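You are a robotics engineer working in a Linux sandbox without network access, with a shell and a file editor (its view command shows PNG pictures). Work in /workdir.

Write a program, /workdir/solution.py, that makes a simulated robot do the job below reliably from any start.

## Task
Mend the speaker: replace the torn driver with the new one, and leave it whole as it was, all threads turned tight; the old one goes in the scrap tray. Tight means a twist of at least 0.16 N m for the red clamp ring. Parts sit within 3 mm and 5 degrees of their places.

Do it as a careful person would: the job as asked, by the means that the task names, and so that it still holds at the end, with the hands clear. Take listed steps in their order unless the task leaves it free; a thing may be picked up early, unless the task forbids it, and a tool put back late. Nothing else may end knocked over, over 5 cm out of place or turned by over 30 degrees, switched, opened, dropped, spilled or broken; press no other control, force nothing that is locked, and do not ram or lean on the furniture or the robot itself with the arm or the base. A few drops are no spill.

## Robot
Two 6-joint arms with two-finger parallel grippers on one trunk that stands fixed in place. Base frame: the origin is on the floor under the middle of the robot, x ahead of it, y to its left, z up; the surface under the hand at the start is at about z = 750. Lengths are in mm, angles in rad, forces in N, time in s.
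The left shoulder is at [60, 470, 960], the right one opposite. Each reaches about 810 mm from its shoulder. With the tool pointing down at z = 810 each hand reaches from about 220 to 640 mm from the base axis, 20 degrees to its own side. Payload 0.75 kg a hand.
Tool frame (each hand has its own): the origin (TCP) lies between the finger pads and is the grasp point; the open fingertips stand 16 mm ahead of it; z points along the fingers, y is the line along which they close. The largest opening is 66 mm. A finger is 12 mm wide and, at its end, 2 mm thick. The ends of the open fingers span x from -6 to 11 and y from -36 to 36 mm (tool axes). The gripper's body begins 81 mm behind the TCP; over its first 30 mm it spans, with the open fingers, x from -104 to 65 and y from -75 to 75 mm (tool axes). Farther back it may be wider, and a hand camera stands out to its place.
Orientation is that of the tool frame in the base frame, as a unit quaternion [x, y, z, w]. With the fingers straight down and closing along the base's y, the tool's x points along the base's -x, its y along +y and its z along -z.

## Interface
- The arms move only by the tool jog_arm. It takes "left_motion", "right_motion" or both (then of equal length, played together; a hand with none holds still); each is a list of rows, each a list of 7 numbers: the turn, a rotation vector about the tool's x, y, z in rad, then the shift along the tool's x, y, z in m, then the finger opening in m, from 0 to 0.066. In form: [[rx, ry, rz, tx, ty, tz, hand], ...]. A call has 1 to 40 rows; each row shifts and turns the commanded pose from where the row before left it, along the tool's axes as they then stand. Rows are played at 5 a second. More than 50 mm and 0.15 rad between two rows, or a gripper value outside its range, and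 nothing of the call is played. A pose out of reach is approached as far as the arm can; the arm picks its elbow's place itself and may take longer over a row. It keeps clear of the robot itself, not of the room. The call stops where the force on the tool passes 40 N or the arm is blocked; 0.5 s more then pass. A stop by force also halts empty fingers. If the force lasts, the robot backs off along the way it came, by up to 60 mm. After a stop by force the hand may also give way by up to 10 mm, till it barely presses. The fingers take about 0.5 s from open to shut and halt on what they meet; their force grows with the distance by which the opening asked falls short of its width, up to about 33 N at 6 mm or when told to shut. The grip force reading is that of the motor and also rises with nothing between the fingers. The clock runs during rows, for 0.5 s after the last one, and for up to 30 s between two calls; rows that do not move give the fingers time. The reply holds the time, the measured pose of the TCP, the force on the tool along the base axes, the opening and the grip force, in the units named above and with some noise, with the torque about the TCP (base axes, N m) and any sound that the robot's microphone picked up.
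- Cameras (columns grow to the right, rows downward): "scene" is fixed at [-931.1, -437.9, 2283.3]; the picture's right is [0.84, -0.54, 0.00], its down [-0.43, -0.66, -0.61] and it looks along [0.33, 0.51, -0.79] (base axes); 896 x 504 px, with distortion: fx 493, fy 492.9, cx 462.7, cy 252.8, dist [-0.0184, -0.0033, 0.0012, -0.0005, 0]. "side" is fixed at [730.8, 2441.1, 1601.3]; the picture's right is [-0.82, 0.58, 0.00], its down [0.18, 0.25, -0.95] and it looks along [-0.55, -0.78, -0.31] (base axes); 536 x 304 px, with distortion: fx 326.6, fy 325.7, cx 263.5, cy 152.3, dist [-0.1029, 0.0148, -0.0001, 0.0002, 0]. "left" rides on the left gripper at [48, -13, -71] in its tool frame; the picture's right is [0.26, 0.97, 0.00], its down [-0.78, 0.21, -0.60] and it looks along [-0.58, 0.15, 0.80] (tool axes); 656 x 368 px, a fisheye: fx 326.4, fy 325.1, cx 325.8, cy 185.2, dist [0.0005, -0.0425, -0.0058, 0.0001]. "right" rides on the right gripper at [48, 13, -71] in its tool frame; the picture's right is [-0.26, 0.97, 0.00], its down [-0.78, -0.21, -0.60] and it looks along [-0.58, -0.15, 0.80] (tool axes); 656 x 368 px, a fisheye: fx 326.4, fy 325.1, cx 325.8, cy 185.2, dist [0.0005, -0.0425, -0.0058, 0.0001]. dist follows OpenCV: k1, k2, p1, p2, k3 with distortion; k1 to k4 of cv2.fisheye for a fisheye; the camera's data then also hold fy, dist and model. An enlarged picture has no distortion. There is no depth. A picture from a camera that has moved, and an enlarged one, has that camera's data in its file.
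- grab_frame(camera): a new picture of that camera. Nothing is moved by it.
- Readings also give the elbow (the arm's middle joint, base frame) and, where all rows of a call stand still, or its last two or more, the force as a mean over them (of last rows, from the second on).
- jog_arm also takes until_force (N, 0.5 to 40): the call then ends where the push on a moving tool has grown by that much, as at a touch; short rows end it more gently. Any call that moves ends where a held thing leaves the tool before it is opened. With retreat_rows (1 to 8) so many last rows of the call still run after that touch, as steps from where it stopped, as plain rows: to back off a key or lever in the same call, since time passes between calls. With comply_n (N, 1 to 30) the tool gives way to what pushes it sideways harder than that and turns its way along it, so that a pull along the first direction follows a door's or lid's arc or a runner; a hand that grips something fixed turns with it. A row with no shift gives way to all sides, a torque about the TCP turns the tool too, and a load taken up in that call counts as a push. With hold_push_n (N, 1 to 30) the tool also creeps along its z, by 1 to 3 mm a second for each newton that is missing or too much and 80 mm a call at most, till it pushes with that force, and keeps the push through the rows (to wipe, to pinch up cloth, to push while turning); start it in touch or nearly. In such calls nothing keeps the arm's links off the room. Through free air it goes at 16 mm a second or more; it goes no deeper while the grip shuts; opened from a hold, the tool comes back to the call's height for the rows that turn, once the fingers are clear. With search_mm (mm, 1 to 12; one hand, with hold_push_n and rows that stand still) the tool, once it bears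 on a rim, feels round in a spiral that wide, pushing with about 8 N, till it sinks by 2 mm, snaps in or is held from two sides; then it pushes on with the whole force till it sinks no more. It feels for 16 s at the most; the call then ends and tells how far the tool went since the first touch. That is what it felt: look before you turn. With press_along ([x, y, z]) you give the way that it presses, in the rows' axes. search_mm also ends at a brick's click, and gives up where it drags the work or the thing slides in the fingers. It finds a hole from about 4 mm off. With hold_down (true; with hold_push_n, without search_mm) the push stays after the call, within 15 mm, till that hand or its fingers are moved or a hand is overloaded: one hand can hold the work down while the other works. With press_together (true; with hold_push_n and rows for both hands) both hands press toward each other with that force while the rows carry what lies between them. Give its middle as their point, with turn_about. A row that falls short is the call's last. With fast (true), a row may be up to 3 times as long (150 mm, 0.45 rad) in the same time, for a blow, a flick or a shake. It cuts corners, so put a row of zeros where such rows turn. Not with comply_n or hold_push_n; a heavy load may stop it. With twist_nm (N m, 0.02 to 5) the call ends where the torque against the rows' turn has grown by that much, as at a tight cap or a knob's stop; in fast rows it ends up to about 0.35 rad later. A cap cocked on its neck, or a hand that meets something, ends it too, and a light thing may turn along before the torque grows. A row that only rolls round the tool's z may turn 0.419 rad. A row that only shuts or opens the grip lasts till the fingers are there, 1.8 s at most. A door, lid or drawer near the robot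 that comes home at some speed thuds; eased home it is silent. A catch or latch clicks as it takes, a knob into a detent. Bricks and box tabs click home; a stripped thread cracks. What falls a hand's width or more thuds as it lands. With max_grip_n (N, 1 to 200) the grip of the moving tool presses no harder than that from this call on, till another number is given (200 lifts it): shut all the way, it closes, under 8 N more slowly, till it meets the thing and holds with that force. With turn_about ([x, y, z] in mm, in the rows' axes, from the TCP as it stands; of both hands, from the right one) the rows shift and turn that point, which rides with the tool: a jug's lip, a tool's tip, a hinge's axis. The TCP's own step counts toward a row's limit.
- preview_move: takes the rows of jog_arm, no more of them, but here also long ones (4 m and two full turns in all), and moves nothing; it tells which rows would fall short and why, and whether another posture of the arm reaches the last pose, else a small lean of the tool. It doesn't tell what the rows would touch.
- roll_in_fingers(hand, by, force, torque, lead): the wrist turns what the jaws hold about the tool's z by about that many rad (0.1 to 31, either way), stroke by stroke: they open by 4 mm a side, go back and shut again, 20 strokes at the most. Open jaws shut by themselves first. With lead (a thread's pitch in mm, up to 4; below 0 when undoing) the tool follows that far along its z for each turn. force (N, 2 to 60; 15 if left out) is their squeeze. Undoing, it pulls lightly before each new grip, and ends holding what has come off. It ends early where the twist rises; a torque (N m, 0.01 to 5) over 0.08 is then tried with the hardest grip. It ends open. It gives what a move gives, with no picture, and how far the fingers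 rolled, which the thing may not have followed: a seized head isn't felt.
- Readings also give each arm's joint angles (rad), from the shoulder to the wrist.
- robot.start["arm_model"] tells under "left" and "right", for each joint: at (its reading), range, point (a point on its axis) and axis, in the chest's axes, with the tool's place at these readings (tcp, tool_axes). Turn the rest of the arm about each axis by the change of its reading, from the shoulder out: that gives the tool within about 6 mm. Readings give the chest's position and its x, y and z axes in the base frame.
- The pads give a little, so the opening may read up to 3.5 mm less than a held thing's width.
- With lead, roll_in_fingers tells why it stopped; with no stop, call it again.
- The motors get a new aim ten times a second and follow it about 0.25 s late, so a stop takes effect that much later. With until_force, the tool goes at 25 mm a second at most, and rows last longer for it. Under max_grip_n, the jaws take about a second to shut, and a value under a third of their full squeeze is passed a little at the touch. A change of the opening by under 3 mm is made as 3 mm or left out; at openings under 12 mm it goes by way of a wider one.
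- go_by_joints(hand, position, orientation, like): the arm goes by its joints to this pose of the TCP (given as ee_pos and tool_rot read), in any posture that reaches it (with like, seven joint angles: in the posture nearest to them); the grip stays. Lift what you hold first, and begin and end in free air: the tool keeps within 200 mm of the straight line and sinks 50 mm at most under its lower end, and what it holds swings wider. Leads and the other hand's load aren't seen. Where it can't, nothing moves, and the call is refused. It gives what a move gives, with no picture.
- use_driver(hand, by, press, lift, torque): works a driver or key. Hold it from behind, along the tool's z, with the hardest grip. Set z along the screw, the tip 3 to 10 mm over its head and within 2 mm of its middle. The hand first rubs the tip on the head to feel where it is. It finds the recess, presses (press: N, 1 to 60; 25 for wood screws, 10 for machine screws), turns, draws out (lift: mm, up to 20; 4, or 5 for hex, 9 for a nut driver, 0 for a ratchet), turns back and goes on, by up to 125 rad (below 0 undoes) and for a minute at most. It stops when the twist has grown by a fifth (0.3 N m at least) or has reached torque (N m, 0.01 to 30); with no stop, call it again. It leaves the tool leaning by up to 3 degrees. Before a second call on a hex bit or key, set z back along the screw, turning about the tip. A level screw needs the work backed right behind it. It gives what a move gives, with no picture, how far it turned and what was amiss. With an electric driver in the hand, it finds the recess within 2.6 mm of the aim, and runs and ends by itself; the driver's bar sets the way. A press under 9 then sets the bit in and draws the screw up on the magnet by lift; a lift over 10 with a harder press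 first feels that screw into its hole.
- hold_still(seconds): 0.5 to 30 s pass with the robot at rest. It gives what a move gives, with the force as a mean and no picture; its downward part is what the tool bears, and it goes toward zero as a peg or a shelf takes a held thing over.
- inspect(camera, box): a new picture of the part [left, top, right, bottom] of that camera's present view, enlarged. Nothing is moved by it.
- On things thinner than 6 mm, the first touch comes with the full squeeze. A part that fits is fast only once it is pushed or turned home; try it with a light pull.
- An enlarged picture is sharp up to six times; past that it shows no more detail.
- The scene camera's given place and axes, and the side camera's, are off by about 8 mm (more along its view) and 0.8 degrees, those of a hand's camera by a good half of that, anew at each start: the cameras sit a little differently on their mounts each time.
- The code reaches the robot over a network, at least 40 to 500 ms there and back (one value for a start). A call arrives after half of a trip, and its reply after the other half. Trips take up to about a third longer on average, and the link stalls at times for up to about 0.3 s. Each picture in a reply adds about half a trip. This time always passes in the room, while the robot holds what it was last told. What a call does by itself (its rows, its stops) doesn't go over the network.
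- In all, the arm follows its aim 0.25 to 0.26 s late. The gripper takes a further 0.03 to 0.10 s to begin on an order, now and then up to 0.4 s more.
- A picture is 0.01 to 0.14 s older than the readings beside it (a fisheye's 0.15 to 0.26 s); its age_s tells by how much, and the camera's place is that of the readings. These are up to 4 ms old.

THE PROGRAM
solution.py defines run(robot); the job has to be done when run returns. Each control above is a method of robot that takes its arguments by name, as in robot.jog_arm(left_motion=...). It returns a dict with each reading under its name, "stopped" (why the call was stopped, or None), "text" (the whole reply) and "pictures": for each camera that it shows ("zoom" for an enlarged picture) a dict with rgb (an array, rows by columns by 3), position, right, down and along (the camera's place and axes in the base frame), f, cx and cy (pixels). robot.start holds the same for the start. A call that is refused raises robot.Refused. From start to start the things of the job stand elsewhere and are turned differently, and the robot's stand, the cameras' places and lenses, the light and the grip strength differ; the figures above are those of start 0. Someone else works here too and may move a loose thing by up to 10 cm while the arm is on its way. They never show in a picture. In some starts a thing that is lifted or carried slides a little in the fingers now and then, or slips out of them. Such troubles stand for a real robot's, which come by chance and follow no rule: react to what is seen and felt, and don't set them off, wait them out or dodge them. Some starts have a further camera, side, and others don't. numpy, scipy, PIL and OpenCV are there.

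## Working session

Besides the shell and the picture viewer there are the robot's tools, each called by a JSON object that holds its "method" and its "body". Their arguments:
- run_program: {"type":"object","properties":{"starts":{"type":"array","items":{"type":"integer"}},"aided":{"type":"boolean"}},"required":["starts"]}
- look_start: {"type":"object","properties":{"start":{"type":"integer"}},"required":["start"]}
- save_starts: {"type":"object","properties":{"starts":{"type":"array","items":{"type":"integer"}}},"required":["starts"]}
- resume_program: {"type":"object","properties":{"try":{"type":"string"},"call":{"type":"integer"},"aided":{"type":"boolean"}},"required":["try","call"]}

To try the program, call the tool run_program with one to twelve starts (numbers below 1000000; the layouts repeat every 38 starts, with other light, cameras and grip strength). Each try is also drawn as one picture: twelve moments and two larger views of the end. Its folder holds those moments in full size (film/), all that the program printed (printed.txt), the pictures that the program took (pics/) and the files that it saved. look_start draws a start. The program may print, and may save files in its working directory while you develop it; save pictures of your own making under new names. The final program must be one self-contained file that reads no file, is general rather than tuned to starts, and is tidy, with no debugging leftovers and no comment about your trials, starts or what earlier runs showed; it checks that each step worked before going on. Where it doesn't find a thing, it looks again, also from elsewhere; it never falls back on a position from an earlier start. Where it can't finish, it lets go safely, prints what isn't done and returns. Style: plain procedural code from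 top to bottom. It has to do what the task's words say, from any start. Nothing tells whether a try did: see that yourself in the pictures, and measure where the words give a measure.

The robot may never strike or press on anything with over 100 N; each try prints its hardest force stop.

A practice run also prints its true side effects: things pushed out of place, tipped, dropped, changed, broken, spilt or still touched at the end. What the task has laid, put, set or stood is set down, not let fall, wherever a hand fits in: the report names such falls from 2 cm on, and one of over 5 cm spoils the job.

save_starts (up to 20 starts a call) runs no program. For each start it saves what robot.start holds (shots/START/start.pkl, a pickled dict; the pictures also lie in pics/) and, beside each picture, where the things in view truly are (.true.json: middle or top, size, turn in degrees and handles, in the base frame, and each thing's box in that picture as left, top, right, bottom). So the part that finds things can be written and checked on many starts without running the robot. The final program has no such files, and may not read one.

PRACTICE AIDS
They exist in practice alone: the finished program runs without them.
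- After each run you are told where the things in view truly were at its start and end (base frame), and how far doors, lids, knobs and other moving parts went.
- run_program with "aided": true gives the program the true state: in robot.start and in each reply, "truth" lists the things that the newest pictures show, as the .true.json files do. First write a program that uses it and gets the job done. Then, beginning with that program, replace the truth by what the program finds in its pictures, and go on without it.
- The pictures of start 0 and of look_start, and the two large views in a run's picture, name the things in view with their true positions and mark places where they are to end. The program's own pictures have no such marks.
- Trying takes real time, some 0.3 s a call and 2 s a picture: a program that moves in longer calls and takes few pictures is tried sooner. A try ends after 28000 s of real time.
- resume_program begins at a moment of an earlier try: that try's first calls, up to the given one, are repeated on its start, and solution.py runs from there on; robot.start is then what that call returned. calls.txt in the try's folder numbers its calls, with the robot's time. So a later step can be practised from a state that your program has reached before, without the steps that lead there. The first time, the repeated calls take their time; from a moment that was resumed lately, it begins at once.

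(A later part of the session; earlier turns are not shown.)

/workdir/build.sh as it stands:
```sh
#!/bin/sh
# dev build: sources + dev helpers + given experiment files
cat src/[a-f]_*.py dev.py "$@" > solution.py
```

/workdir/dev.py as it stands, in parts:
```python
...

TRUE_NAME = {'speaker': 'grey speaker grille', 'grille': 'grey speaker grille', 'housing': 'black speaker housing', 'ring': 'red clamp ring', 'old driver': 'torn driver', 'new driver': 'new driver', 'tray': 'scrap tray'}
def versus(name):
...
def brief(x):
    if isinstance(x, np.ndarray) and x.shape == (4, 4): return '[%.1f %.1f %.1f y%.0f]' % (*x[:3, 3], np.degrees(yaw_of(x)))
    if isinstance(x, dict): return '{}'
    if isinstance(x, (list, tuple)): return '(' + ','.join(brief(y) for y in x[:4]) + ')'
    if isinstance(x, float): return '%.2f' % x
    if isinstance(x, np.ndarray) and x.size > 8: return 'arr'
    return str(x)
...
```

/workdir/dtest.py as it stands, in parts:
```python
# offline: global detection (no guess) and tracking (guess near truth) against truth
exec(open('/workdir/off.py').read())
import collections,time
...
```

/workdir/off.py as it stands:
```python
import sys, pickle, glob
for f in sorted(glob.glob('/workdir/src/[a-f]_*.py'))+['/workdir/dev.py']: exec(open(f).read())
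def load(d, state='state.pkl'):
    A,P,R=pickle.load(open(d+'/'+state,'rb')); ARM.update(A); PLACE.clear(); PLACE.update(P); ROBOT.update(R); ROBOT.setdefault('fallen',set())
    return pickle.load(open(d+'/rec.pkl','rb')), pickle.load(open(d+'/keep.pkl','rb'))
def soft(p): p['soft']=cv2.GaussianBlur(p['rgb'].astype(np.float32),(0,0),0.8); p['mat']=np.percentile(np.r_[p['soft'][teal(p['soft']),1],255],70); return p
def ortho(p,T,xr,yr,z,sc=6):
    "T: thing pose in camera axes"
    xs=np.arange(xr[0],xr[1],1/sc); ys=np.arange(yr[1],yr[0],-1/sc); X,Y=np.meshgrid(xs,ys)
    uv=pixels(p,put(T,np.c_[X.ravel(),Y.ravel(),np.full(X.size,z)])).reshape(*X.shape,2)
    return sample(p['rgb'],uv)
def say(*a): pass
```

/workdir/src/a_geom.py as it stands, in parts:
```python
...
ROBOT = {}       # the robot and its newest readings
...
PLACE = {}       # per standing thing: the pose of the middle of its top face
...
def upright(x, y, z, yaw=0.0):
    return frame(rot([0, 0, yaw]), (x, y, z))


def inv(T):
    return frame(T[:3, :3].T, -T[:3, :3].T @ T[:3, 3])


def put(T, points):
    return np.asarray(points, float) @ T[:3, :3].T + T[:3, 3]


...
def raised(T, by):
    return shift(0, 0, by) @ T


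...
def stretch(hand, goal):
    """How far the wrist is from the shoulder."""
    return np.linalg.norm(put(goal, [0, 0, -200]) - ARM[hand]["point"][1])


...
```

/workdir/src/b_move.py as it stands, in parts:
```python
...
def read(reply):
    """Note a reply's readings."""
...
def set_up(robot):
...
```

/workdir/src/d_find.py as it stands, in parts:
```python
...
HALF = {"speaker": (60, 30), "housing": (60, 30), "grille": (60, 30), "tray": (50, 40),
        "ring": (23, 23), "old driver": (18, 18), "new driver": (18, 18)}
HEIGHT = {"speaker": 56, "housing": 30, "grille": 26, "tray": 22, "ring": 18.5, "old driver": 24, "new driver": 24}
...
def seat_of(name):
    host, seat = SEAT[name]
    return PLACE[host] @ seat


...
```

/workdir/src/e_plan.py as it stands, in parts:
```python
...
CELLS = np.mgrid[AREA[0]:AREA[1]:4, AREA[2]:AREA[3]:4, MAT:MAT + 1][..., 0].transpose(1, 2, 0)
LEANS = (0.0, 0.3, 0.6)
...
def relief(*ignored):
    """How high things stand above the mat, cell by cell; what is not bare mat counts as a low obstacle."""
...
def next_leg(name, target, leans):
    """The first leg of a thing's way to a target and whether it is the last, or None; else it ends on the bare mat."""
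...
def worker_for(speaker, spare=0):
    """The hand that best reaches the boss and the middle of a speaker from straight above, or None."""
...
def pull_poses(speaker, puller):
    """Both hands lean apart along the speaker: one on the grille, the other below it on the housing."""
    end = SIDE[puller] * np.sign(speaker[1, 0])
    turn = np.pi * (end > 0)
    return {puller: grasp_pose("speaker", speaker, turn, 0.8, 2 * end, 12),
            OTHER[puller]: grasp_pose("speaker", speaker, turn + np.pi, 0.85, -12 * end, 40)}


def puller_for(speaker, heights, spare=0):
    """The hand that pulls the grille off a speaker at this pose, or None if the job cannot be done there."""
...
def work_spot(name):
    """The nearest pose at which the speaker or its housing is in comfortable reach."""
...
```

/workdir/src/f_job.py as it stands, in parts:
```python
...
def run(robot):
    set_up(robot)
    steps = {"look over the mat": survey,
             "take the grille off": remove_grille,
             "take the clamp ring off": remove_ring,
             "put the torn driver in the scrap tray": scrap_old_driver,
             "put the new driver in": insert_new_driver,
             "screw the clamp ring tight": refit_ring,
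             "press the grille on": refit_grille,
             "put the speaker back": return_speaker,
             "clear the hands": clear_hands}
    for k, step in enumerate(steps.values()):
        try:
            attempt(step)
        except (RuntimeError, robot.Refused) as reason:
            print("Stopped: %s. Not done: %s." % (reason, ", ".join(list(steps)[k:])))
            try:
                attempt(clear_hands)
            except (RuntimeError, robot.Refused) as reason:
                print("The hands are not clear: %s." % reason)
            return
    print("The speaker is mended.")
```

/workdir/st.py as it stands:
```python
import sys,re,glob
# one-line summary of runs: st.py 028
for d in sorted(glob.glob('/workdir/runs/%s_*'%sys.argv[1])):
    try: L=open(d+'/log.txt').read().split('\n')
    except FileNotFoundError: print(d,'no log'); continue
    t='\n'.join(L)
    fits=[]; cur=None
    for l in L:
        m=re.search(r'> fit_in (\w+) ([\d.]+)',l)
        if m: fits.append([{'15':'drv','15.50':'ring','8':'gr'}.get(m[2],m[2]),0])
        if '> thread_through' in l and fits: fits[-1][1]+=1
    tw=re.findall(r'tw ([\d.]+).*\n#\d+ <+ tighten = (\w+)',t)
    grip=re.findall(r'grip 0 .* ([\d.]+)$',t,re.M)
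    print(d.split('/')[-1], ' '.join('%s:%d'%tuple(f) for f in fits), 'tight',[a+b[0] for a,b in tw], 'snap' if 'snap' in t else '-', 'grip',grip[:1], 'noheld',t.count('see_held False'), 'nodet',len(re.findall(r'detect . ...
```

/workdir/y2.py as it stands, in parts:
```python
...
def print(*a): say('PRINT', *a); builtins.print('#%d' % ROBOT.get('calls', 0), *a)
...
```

```bash
cd /workdir && cat > plan_test.py <<'E'
exec(open('/workdir/off.py').read())
import json,time
say=lambda *a:None
for s in range(38):
    st=pickle.load(open('shots/%d/start.pkl'%s,'rb'))
    class R: start=st
    set_up(R)
    tr={}
    for f in glob.glob('shots/%d/pics/*.true.json'%s):
        j=json.load(open(f)); j=j if isinstance(j,list) else j.get('things',j)
        for t in j: tr[t['name']]=t
    g=lambda n,z: upright(*tr[n]['centre'][:2],z,np.radians(tr[n]['yaw']))
    PLACE.update({'speaker':g('grey speaker grille',813),'new driver':g('new driver',781),'tray':g('scrap tray',779)})
    B=g('teal kit board',757); x,y=np.abs(put(inv(B),CELLS)[...,:2]).transpose(2,0,1)
    ROBOT['bare']=(x<318)&(y<158)&(np.hypot(*(CELLS[...,:2]-B[:2,3]-[-20,160]).transpose(2,0,1))>21)
    t0=time.time(); S=PLACE['speaker']; out=[brief(S)]
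    try:
        if not puller_for(S,relief('speaker'),20):
            W=work_spot('speaker'); leg,last=next_leg('speaker',W,LEANS); out+=['MOVE',brief(W),leg[0][0],'%.1f %d'%leg[1][1:],last]; PLACE['speaker']=W
            back=next_leg('speaker',S,LEANS); out+=['back',back and back[1]]
        p=puller_for(PLACE['speaker'],relief('speaker'),20)
        out+=['pull',p and p[0],[int(stretch(h,T)) for h,T in pull_poses(PLACE['speaker'],p or 'left').items()],'work',worker_for(PLACE['speaker'])[0]]
        H=PLACE['housing']=raised(PLACE.pop('speaker'),-26); PLACE['old driver']=seat_of('new driver')
        for n,ls in (('old driver',LEANS),('new driver',LEANS[:1])):
            for k in range(3):
                leg,last=next_leg(n,seat_of(n),ls); out+=[n[0]+leg[0][0]]; PLACE[n]=leg[2]
                if last: break
    except Exception as e: out+=['ERR',repr(e)]
    print(s,*out,'%.0fs'%(time.time()-t0))
E
timeout 550 python3 plan_test.py
```

```text
0 [356.0 71.0 813.0 y-88] pull l [379, 478] work l ol or nl nl 1s
1 [426.0 -55.0 813.0 y-96] MOVE [346.0 -64.0 813.0 y-87] r 0.0 0 True back True pull r [386, 458] work r or nl nr 1s
2 [510.0 167.0 813.0 y-112] MOVE [334.0 164.0 813.0 y-95] l 0.0 0 True back True pull l [324, 531] work l ol or nl 2s
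3 [444.0 24.0 813.0 y-120] MOVE [346.0 44.0 813.0 y-94] l 0.3 0 True back True pull r [452, 394] work l ol or nl 2s
4 [360.0 -32.0 813.0 y-134] MOVE [346.0 -64.0 813.0 y-91] r 0.0 0 True back True pull r [378, 464] work r or nl nr 1s
5 [437.0 -46.0 813.0 y-64] MOVE [418.0 -112.0 813.0 y-73] r 0.0 0 True back True pull l [534, 454] work r or nl nr 1s
6 [407.0 -76.0 813.0 y-43] MOVE [406.0 -112.0 813.0 y-43] r 0.0 0 True back True pull l [530, 531] work r or nl nr 0s
7 [403.0 -94.0 813.0 y-144] MOVE [370.0 -76.0 813.0 y-84] r 0.0 0 True back True pull r [405, 476] work r or nl nr 1s
8 [450.0 -74.0 813.0 y-118] MOVE [370.0 -76.0 813.0 y-84] r 0.0 0 True back True pull r [405, 476] work r or nl nr 1s
9 [512.0 148.0 813.0 y-114] MOVE [358.0 -76.0 813.0 y-88] l 0.3 0 True back True pull r [385, 476] work r or nl nr 3s
10 [458.0 -81.0 813.0 y-83] MOVE [370.0 -76.0 813.0 y-83] r 0.0 0 True back True pull r [407, 475] work r or nl nr 1s
11 [449.0 76.0 813.0 y-142] MOVE [370.0 68.0 813.0 y-142] l 0.0 0 True back True pull l [529, 467] work l ol or nl 3s
12 [493.0 68.0 813.0 y-147] MOVE [358.0 -76.0 813.0 y-87] r 0.6 0 True back True pull r [388, 474] work r or nl nr 2s
13 [494.0 101.0 813.0 y-125] MOVE [346.0 56.0 813.0 y-91] l 0.0 0 True back True pull l [387, 455] work l ol or nl 3s
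14 [454.0 36.0 813.0 y-124] MOVE [358.0 56.0 813.0 y-98] l 0.3 0 True back True pull r [463, 406] work l ol or nl 3s
15 [388.0 -17.0 813.0 y-113] MOVE [346.0 -64.0 813.0 y-87] r 0.0 0 True back True pull r [386, 458] work r or nl nr 1s
16 [355.0 -15.0 813.0 y-121] MOVE [346.0 44.0 813.0 y-87] l 0.0 0 True back True pull l [387, 454] work l ol or nl 2s
17 [360.0 -42.0 813.0 y-117] MOVE [346.0 -64.0 813.0 y-91] r 0.0 0 True back True pull r [378, 465] work r or nl nr 1s
18 [388.0 45.0 813.0 y-71] MOVE [358.0 56.0 813.0 y-88] l 0.0 0 True back True pull l [391, 467] work l ol or nl 2s
19 [393.0 69.0 813.0 y-125] MOVE [346.0 68.0 813.0 y-91] l 0.0 0 True back True pull l [379, 465] work l ol or nl nl 1s
20 [469.0 -47.0 813.0 y-126] MOVE [346.0 -64.0 813.0 y-92] r 0.3 0 True back True pull r [377, 466] work r or nl nr 2s
21 [464.0 77.0 813.0 y-49] MOVE [358.0 56.0 813.0 y-92] l 0.0 0 True back True pull l [399, 460] work l ol or nl nl 3s
22 [413.0 30.0 813.0 y-80] MOVE [358.0 -76.0 813.0 y-89] r 0.3 0 True back True pull r [385, 477] work r or nl nr 1s
23 [421.0 -69.0 813.0 y-137] MOVE [358.0 -76.0 813.0 y-94] r 0.0 0 True back True pull r [373, 487] work r or nl nr 1s
24 [380.0 -92.0 813.0 y-43] pull l [501, 518] work r or nl nr 0s
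25 [454.0 -31.0 813.0 y-38] MOVE [382.0 -88.0 813.0 y-38] l 0.6 0 True back True pull r [528, 490] work r or nl nr 1s
26 [524.0 143.0 813.0 y-126] MOVE [358.0 56.0 813.0 y-92] l 0.0 0 True back True pull l [398, 461] work l ol or nl 3s
27 [488.0 190.0 813.0 y-72] MOVE [370.0 -76.0 813.0 y-81] l 0.3 0 True back True pull r [413, 471] work r or nl nr 2s
28 [412.0 12.0 813.0 y-72] MOVE [370.0 -76.0 813.0 y-81] r 0.3 0 True back True pull r [413, 471] work r or nl nr 1s
29 [512.0 94.0 813.0 y-116] MOVE [334.0 140.0 813.0 y-90] l 0.3 0 True back True pull l [325, 517] work l ol or nl 2s
30 [471.0 -95.0 813.0 y-99] MOVE [382.0 -88.0 813.0 y-90] r 0.0 0 True back True pull r [393, 505] work r or nl nr 1s
31 [406.0 28.0 813.0 y-101] MOVE [358.0 56.0 813.0 y-92] l 0.0 0 True back True pull l [399, 459] work l ol or nl 2s
32 [485.0 57.0 813.0 y-59] MOVE [358.0 56.0 813.0 y-93] l 0.3 0 True back True pull l [402, 458] work l ol or nl 3s
33 [405.0 -137.0 813.0 y-116] MOVE [406.0 -124.0 813.0 y-82] r 0.0 0 True back True pull r [415, 533] work r or nr 1s
34 [523.0 91.0 813.0 y-70] MOVE [358.0 68.0 813.0 y-87] l 0.3 0 True back True pull l [381, 479] work l ol or nl 3s
35 [398.0 -58.0 813.0 y-52] MOVE [358.0 -76.0 813.0 y-86] r 0.0 0 True back True pull r [390, 473] work r or nl nr 1s
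36 [515.0 106.0 813.0 y-109] MOVE [358.0 56.0 813.0 y-92] l 0.3 0 True back True pull l [398, 461] work l ol or nl 3s
37 [449.0 26.0 813.0 y-96] MOVE [358.0 56.0 813.0 y-96] l 0.3 0 True back True pull r [466, 400] work l ol or nl 2s
```

```bash
cd /workdir && ./build.sh y2.py && python3 -c "import ast;ast.parse(open('solution.py').read())"
```

```text
(no output)
```

{"method": "run_program", "body": {"starts": [9,14,15,16,17,18,19,20,21,22,23,24], "aided": true}}

```text
start 9: the program ran to its end; ended at 687 s after 369 calls; force stops 0; side effects: none; picture: runs/034_start9/film.png
truly, at the start (base frame, mm): black speaker housing middle [512.0, 148.0, 777.0], turned -114.0 degrees; new driver middle [337.0, 94.0, 769.0], turned -32.0 degrees; grey speaker grille middle [512.0, 148.0, 800.0], turned -114.0 degrees; scrap top [418.0, -215.0, 761.0], turned -90.0 degrees; scrap tray middle [418.0, -215.0, 768.0], turned -90.0 degrees; teal kit board middle [448.0, -5.0, 758.0], turned -90.0 degrees; leaflet middle [737.0, -18.0, 883.0], turned -93.0 degrees
truly, at the end (base frame, mm): black speaker housing middle [511.0, 147.0, 777.0], turned -113.0 degrees; grey speaker grille middle [511.0, 147.0, 800.0], turned -113.0 degrees; torn driver middle [418.0, -216.0, 773.0], turned -138.0 degrees; scrap top [416.0, -217.0, 761.0], turned -88.0 degrees; scrap tray middle [416.0, -217.0, 768.0], turned -88.0 degrees; teal kit board middle [438.0, -7.0, 758.0], turned -88.0 degrees; yellow cloth middle [704.0, 422.0, 772.0], its own corners [[594.0, 391.0, 751.0], [718.0, 385.0, 751.0], [748.0, 502.0, 751.0], [675.0, 368.0, 772.0]], 18% lying open
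#53 Once more: something lies where the speaker was to stand
#369 The speaker is mended.

start 14: the program ran to its end; ended at 757 s after 392 calls; force stops 0; side effects: none; picture: runs/034_start14/film.png
truly, at the start (base frame, mm): black speaker housing middle [454.0, 36.0, 777.0], turned -124.0 degrees; new driver middle [501.0, 167.0, 769.0], turned 164.0 degrees; grey speaker grille middle [454.0, 36.0, 800.0], turned -124.0 degrees; scrap top [403.0, -215.0, 761.0], turned -92.0 degrees; scrap tray middle [403.0, -215.0, 768.0], turned -92.0 degrees; teal kit board middle [439.0, -6.0, 758.0], turned -92.0 degrees; yellow cloth middle [704.0, 422.0, 772.0], its own corners [[594.0, 391.0, 751.0], [717.0, 386.0, 751.0], [748.0, 503.0, 751.0], [675.0, 368.0, 772.0]], 18% lying open
truly, at the end (base frame, mm): black speaker housing middle [455.0, 36.0, 777.0], turned -124.0 degrees; grey speaker grille middle [455.0, 36.0, 800.0], turned -124.0 degrees; torn driver middle [405.0, -214.0, 773.0], turned -131.0 degrees; scrap top [404.0, -215.0, 761.0], turned -92.0 degrees; scrap tray middle [404.0, -215.0, 768.0], turned -92.0 degrees; teal kit board middle [439.0, -6.0, 758.0], turned -92.0 degrees; yellow cloth middle [704.0, 422.0, 772.0], its own corners [[594.0, 391.0, 751.0], [717.0, 386.0, 751.0], [748.0, 503.0, 751.0], [675.0, 368.0, 772.0]], 18% lying open
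#392 The speaker is mended.

start 15: the program ran to its end; ended at 834 s after 424 calls; force stops 0; side effects: none; picture: runs/034_start15/film.png
truly, at the start (base frame, mm): black speaker housing middle [388.0, -17.0, 777.0], turned -113.0 degrees; new driver middle [346.0, 178.0, 769.0], turned 126.0 degrees; grey speaker grille middle [388.0, -17.0, 800.0], turned -113.0 degrees; scrap top [396.0, -215.0, 761.0], turned -91.0 degrees; teal kit board middle [430.0, -5.0, 758.0], turned -91.0 degrees; scrap tray middle [396.0, -215.0, 768.0], turned -91.0 degrees; leaflet middle [722.0, -21.0, 883.0], turned -91.0 degrees
truly, at the end (base frame, mm): black speaker housing middle [389.0, -18.0, 777.0], turned -113.0 degrees; grey speaker grille middle [389.0, -18.0, 800.0], turned -113.0 degrees; torn driver middle [400.0, -213.0, 773.0], turned -107.0 degrees; scrap top [396.0, -215.0, 761.0], turned -91.0 degrees; scrap tray middle [396.0, -215.0, 768.0], turned -91.0 degrees; teal kit board middle [430.0, -5.0, 758.0], turned -91.0 degrees; yellow cloth middle [704.0, 422.0, 772.0], its own corners [[594.0, 391.0, 751.0], [718.0, 385.0, 751.0], [748.0, 502.0, 751.0], [675.0, 368.0, 772.0]], 18% lying open
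#424 The speaker is mended.

start 16: the program ran to its end; ended at 520 s after 241 calls; force stops 1, the hardest at 40 N; side effects: none; picture: runs/034_start16/film.png
truly, at the start (base frame, mm): black speaker housing middle [355.0, -15.0, 777.0], turned -121.0 degrees; new driver middle [358.0, 199.0, 769.0], turned 62.0 degrees; grey speaker grille middle [355.0, -15.0, 800.0], turned -121.0 degrees; scrap top [408.0, -222.0, 761.0], turned -89.0 degrees; scrap tray middle [408.0, -222.0, 768.0], turned -89.0 degrees; teal kit board middle [433.0, -11.0, 758.0], turned -89.0 degrees; leaflet middle [725.0, -7.0, 883.0], turned -88.0 degrees
truly, at the end (base frame, mm): black speaker housing middle [330.0, 13.0, 777.0], turned -98.0 degrees; new driver middle [358.0, 199.0, 769.0], turned 62.0 degrees; red clamp ring middle [333.0, 35.0, 800.0], turned -98.0 degrees; grey speaker grille middle [475.0, 118.0, 770.0], turned -112.0 degrees; torn driver middle [333.0, 35.0, 794.0], turned -98.0 degrees; scrap top [408.0, -222.0, 761.0], turned -89.0 degrees; scrap tray middle [408.0, -222.0, 768.0], turned -89.0 degrees; teal kit board middle [433.0, -11.0, 758.0], turned -89.0 degrees; yellow cloth middle [704.0, 422.0, 772.0], its own corners [[594.0, 391.0, 751.0], [717.0, 386.0, 751.0], [748.0, 503.0, 751.0], [675.0, 368.0, 772.0]], 18% lying open
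#101 Once more: the right hand ran into something
#119 Once more: the housing has moved
#132 Once more: the hand came down on something
#146 Once more: the hand came down on something
#159 Once more: the hand came down on something
#172 Once more: the hand came down on something
#185 Once more: the hand came down on something
#198 Once more: the hand came down on something
#211 Once more: the hand came down on something
#224 Once more: the hand came down on something
#237 Once more: the hand came down on something
#237 Stopped: ten attempts have failed. Not done: take the clamp ring off, put the torn driver in the scrap tray, put the new driver in, screw the clamp ring tight, press the grille on, put the speaker back, clear the hands.

start 17: the program ran to its end; ended at 751 s after 380 calls; force stops 0; side effects: none; picture: runs/034_start17/film.png
truly, at the start (base frame, mm): black speaker housing middle [360.0, -42.0, 777.0], turned -117.0 degrees; new driver middle [344.0, 197.0, 769.0], turned 104.0 degrees; grey speaker grille middle [360.0, -42.0, 800.0], turned -117.0 degrees; scrap top [414.0, -212.0, 761.0], turned -89.0 degrees; scrap tray middle [414.0, -212.0, 768.0], turned -89.0 degrees; teal kit board middle [442.0, -2.0, 758.0], turned -89.0 degrees; leaflet middle [726.0, -23.0, 883.0], turned -90.0 degrees
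truly, at the end (base frame, mm): black speaker housing middle [359.0, -44.0, 777.0], turned -117.0 degrees; new driver middle [370.0, -24.0, 794.0], turned 55.0 degrees; red clamp ring middle [369.0, -24.0, 800.0], turned -102.0 degrees; grey speaker grille middle [359.0, -44.0, 800.0], turned -117.0 degrees; torn driver middle [417.0, -210.0, 773.0], turned -109.0 degrees; scrap top [415.0, -212.0, 761.0], turned -89.0 degrees; scrap tray middle [415.0, -212.0, 768.0], turned -89.0 degrees; teal kit board middle [442.0, -2.0, 758.0], turned -89.0 degrees; yellow cloth middle [704.0, 422.0, 772.0], its own corners [[594.0, 391.0, 751.0], [718.0, 385.0, 751.0], [748.0, 502.0, 751.0], [675.0, 368.0, 772.0]], 18% lying open
truly, parts that move: spares box lid turns from 90 (shut) to 0 (open) degrees: -0 at the start, -0 to -0 on the way, -0 at the end; spares box back wall turns from 90 (shut) to 0 (open) degrees: -0 at the start, -0 to -0 on the way, -0 at the end
#380 The speaker is mended.

start 18: the program ran to its end; ended at 847 s after 444 calls; force stops 0; side effects: none; picture: runs/034_start18/film.png
truly, at the start (base frame, mm): black speaker housing middle [388.0, 45.0, 777.0], turned -71.0 degrees; new driver middle [455.0, 211.0, 769.0], turned 51.0 degrees; grey speaker grille middle [388.0, 45.0, 800.0], turned -71.0 degrees; scrap top [418.0, -215.0, 761.0], turned -90.0 degrees; scrap tray middle [418.0, -215.0, 768.0], turned -90.0 degrees; teal kit board middle [448.0, -5.0, 758.0], turned -90.0 degrees; leaflet middle [724.0, -3.0, 883.0], turned -91.0 degrees
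truly, at the end (base frame, mm): black speaker housing middle [389.0, 45.0, 777.0], turned -71.0 degrees; grey speaker grille middle [389.0, 45.0, 800.0], turned -71.0 degrees; torn driver middle [421.0, -214.0, 773.0], turned -117.0 degrees; scrap top [418.0, -215.0, 761.0], turned -90.0 degrees; scrap tray middle [418.0, -215.0, 768.0], turned -90.0 degrees; teal kit board middle [448.0, -5.0, 758.0], turned -90.0 degrees; yellow cloth middle [704.0, 422.0, 772.0], its own corners [[594.0, 391.0, 751.0], [717.0, 386.0, 751.0], [748.0, 503.0, 751.0], [675.0, 368.0, 772.0]], 18% lying open
#206 Once more: the old driver is not where it was
#214 Once more: the old driver has moved
#444 The speaker is mended.

start 19: the program ran to its end; ended at 925 s after 427 calls; force stops 0; side effects: none; picture: runs/034_start19/film.png
truly, at the start (base frame, mm): black speaker housing middle [393.0, 69.0, 777.0], turned -125.0 degrees; new driver middle [375.0, -40.0, 769.0], turned 24.0 degrees; grey speaker grille middle [393.0, 69.0, 800.0], turned -125.0 degrees; scrap top [410.0, -211.0, 761.0], turned -90.0 degrees; scrap tray middle [410.0, -211.0, 768.0], turned -90.0 degrees; teal kit board middle [440.0, -1.0, 758.0], turned -90.0 degrees; leaflet middle [732.0, -12.0, 883.0], turned -89.0 degrees
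truly, at the end (base frame, mm): black speaker housing middle [396.0, 69.0, 777.0], turned -125.0 degrees; grey speaker grille middle [396.0, 69.0, 800.0], turned -125.0 degrees; torn driver middle [410.0, -210.0, 773.0], turned -154.0 degrees; scrap top [410.0, -210.0, 761.0], turned -90.0 degrees; scrap tray middle [410.0, -210.0, 768.0], turned -90.0 degrees; teal kit board middle [440.0, -1.0, 758.0], turned -90.0 degrees; yellow cloth middle [704.0, 422.0, 772.0], its own corners [[594.0, 391.0, 751.0], [718.0, 385.0, 751.0], [748.0, 502.0, 751.0], [675.0, 368.0, 772.0]], 18% lying open
#427 The speaker is mended.

start 20: the program ran to its end; ended at 764 s after 414 calls; force stops 0; side effects: none; picture: runs/034_start20/film.png
truly, at the start (base frame, mm): black speaker housing middle [469.0, -47.0, 777.0], turned -126.0 degrees; new driver middle [375.0, 197.0, 769.0], turned 90.0 degrees; grey speaker grille middle [469.0, -47.0, 800.0], turned -126.0 degrees; scrap top [408.0, -207.0, 761.0], turned -89.0 degrees; teal kit board middle [435.0, 4.0, 758.0], turned -89.0 degrees; scrap tray middle [408.0, -207.0, 768.0], turned -89.0 degrees; leaflet middle [715.0, -9.0, 883.0], turned -91.0 degrees
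truly, at the end (base frame, mm): black speaker housing middle [471.0, -46.0, 777.0], turned -126.0 degrees; new driver middle [484.0, -28.0, 794.0], turned 33.0 degrees; red clamp ring middle [484.0, -28.0, 800.0], turned -112.0 degrees; grey speaker grille middle [471.0, -46.0, 800.0], turned -126.0 degrees; torn driver middle [408.0, -206.0, 773.0], turned -109.0 degrees; scrap top [408.0, -206.0, 761.0], turned -89.0 degrees; scrap tray middle [408.0, -206.0, 768.0], turned -89.0 degrees; teal kit board middle [435.0, 4.0, 758.0], turned -89.0 degrees; yellow cloth middle [704.0, 422.0, 772.0], its own corners [[594.0, 391.0, 751.0], [718.0, 385.0, 751.0], [748.0, 502.0, 751.0], [675.0, 368.0, 772.0]], 18% lying open
#414 The speaker is mended.

start 21: the program ran to its end; ended at 859 s after 350 calls; force stops 0; side effects: none; picture: runs/034_start21/film.png
truly, at the start (base frame, mm): black speaker housing middle [464.0, 77.0, 777.0], turned -49.0 degrees; new driver middle [364.0, -50.0, 769.0], turned 9.0 degrees; grey speaker grille middle [464.0, 77.0, 800.0], turned -49.0 degrees; scrap top [407.0, -206.0, 761.0], turned -90.0 degrees; scrap tray middle [407.0, -206.0, 768.0], turned -90.0 degrees; teal kit board middle [436.0, 4.0, 758.0], turned -90.0 degrees
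truly, at the end (base frame, mm): black speaker housing middle [391.0, 80.0, 777.0], turned -82.0 degrees; new driver middle [331.0, 58.0, 772.0], turned -128.0 degrees; red clamp ring middle [480.0, 101.0, 766.0], turned -78.0 degrees; grey speaker grille middle [342.0, 233.0, 770.0], turned -90.0 degrees; torn driver middle [408.0, -205.0, 773.0], turned -115.0 degrees; scrap top [408.0, -205.0, 761.0], turned -90.0 degrees; scrap tray middle [408.0, -205.0, 768.0], turned -90.0 degrees; teal kit board middle [436.0, 4.0, 758.0], turned -90.0 degrees; yellow cloth middle [704.0, 422.0, 772.0], its own corners [[594.0, 391.0, 751.0], [718.0, 385.0, 751.0], [748.0, 502.0, 751.0], [675.0, 368.0, 772.0]], 18% lying open
truly, parts that move: spares box lid turns from 90 (shut) to 0 (open) degrees: -0 at the start, -0 to -0 on the way, -0 at the end
#220 Once more: the old driver slipped out of the fingers
#287 Once more: the new driver slipped out of the fingers
#298 Once more: no hand can take the new driver as it lies
#304 Once more: no hand can take the new driver as it lies
#310 Once more: no hand can take the new driver as it lies
#316 Once more: no hand can take the new driver as it lies
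#322 Once more: no hand can take the new driver as it lies
#328 Once more: no hand can take the new driver as it lies
#334 Once more: no hand can take the new driver as it lies
#340 Once more: no hand can take the new driver as it lies
#346 Once more: no hand can take the new driver as it lies
#346 Stopped: ten attempts have failed. Not done: put the new driver in, screw the clamp ring tight, press the grille on, put the speaker back, clear the hands.

start 22: the program ran to its end; ended at 781 s after 406 calls; force stops 0; side effects: none; picture: runs/034_start22/film.png
truly, at the start (base frame, mm): black speaker housing middle [413.0, 30.0, 777.0], turned -80.0 degrees; new driver middle [328.0, 63.0, 769.0], turned -101.0 degrees; grey speaker grille middle [413.0, 30.0, 800.0], turned -80.0 degrees; scrap top [418.0, -215.0, 761.0], turned -90.0 degrees; scrap tray middle [418.0, -215.0, 768.0], turned -90.0 degrees; teal kit board middle [448.0, -5.0, 758.0], turned -90.0 degrees
truly, at the end (base frame, mm): black speaker housing middle [411.0, 29.0, 777.0], turned -80.0 degrees; grey speaker grille middle [411.0, 29.0, 800.0], turned -80.0 degrees; torn driver middle [419.0, -213.0, 773.0], turned -108.0 degrees; scrap top [418.0, -215.0, 761.0], turned -90.0 degrees; scrap tray middle [418.0, -215.0, 768.0], turned -90.0 degrees; teal kit board middle [448.0, -5.0, 758.0], turned -90.0 degrees; yellow cloth middle [704.0, 422.0, 772.0], its own corners [[594.0, 391.0, 751.0], [717.0, 386.0, 751.0], [748.0, 503.0, 751.0], [675.0, 368.0, 772.0]], 18% lying open
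#406 The speaker is mended.

start 23: the program ran to its end; ended at 877 s after 392 calls; force stops 0; side effects: none; picture: runs/034_start23/film.png
truly, at the start (base frame, mm): black speaker housing middle [421.0, -69.0, 777.0], turned -137.0 degrees; new driver middle [328.0, 147.0, 769.0], turned 121.0 degrees; grey speaker grille middle [421.0, -69.0, 800.0], turned -137.0 degrees; scrap top [414.0, -223.0, 761.0], turned -89.0 degrees; scrap tray middle [414.0, -223.0, 768.0], turned -89.0 degrees; teal kit board middle [439.0, -12.0, 758.0], turned -89.0 degrees; leaflet middle [729.0, -6.0, 883.0], turned -89.0 degrees
truly, at the end (base frame, mm): black speaker housing middle [420.0, -71.0, 777.0], turned -137.0 degrees; new driver middle [435.0, -56.0, 794.0], turned 51.0 degrees; grey speaker grille middle [420.0, -71.0, 800.0], turned -137.0 degrees; torn driver middle [416.0, -221.0, 773.0], turned -98.0 degrees; scrap top [414.0, -223.0, 761.0], turned -89.0 degrees; scrap tray middle [414.0, -223.0, 768.0], turned -89.0 degrees; teal kit board middle [440.0, -12.0, 758.0], turned -89.0 degrees; yellow cloth middle [704.0, 422.0, 772.0], its own corners [[594.0, 391.0, 751.0], [718.0, 385.0, 751.0], [748.0, 502.0, 751.0], [675.0, 368.0, 772.0]], 18% lying open
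#392 The speaker is mended.

start 24: the program ran to its end; ended at 687 s after 361 calls; force stops 0; side effects: none; picture: runs/034_start24/film.png
truly, at the start (base frame, mm): black speaker housing middle [380.0, -92.0, 777.0], turned -43.0 degrees; new driver middle [475.0, 52.0, 769.0], turned -115.0 degrees; grey speaker grille middle [380.0, -92.0, 800.0], turned -43.0 degrees; scrap top [418.0, -315.0, 761.0], turned -90.0 degrees; teal kit board middle [448.0, -105.0, 758.0], turned -90.0 degrees; scrap tray middle [418.0, -315.0, 768.0], turned -90.0 degrees; leaflet middle [733.0, -108.0, 883.0], turned -90.0 degrees
truly, at the end (base frame, mm): black speaker housing middle [376.0, -94.0, 777.0], turned -45.0 degrees; new driver middle [360.0, -78.0, 794.0], turned -136.0 degrees; grey speaker grille middle [376.0, -94.0, 800.0], turned -45.0 degrees; torn driver middle [418.0, -315.0, 773.0], turned -71.0 degrees; scrap top [418.0, -315.0, 761.0], turned -90.0 degrees; scrap tray middle [418.0, -315.0, 768.0], turned -90.0 degrees; teal kit board middle [448.0, -105.0, 758.0], turned -90.0 degrees; yellow cloth middle [704.0, 322.0, 772.0], its own corners [[594.0, 291.0, 751.0], [718.0, 285.0, 751.0], [748.0, 402.0, 751.0], [675.0, 268.0, 772.0]], 18% lying open
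#361 The speaker is mended.
```

```bash
cd /workdir && wc -l src/*.py && timeout 120 python3 st.py 034 | cut -c1-220 && cat lg.sh && cat hist.py | head -40
```

```text
  202 src/a_geom.py
  258 src/b_move.py
  228 src/c_vis.py
  424 src/d_find.py
  204 src/e_plan.py
  604 src/f_job.py
 1920 total
034_start14 drv:1 ring:1 gr:1 tight ['0.40T'] snap grip ['32.7'] noheld 0 nodet 12
034_start15 drv:1 ring:1 gr:1 tight ['0.45T'] snap grip ['32.6'] noheld 1 nodet 11
034_start16  tight [] - grip ['33.3'] noheld 0 nodet 11
034_start17 drv:1 ring:1 gr:1 tight ['0.37T'] snap grip ['33.2'] noheld 1 nodet 11
034_start18 drv:1 ring:1 gr:1 tight ['0.00F', '0.40T'] snap grip ['32.6'] noheld 2 nodet 13
034_start19 drv:1 ring:1 gr:1 tight ['0.47T'] snap grip ['32.8'] noheld 0 nodet 10
034_start20 drv:1 ring:1 gr:1 tight ['0.38T'] snap grip ['33.4'] noheld 0 nodet 12
034_start21 drv:0 tight [] - grip ['32.7'] noheld 2 nodet 8
034_start22 drv:1 ring:1 gr:1 tight ['0.41T'] snap grip ['31.2'] noheld 3 nodet 8
034_start23 drv:1 ring:1 gr:1 tight ['0.38T'] snap grip ['32.9'] noheld 0 nodet 10
034_start24 drv:1 ring:1 gr:1 tight ['0.41T'] snap grip ['32.1'] noheld 1 nodet 9
034_start9 drv:1 ring:1 gr:1 tight ['0.45T'] snap grip ['33.5'] noheld 3 nodet 8
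#!/bin/sh
# lg.sh RUN_start FROM TO [filter-out]: log between two call numbers
awk -v a=$2 -v b=$3 '{ if (match($0,/^ *#[0-9]+/)) { s=substr($0,RSTART,RLENGTH); gsub(/[ #]/,"",s); c=s+0 } if (c>=a && c<=b) print }' runs/$1/log.txt | grep -vE "${4:-^$}" | sed -E "s/ lead \[/ L[/; s/\{'name': '[a-z ]*', //; s/'size': [^]]*\], //; s/  +/ /g; s/([0-9]\.[0-9]{2})[0-9]+/\1/g" | cut -c1-${W:-170}
import sys,pickle,numpy as np
d=sys.argv[1]; a,b=int(sys.argv[2]),int(sys.argv[3]); names=sys.argv[4:]
K=pickle.load(open('runs/'+d+'/keep.pkl','rb'))
for i,p in enumerate(K):
    if a<=p['call']<=b:
        print(i,'#%d'%p['call'],p['hand'][0],' | '.join('%s %s y%s t%s'%(n.split()[-1],[int(x) for x in t['centre']],t.get('yaw'),t.get('tilt')) for n,t in p['truth'].items() if any(k in n for k in names) and 'centre' in t))
```

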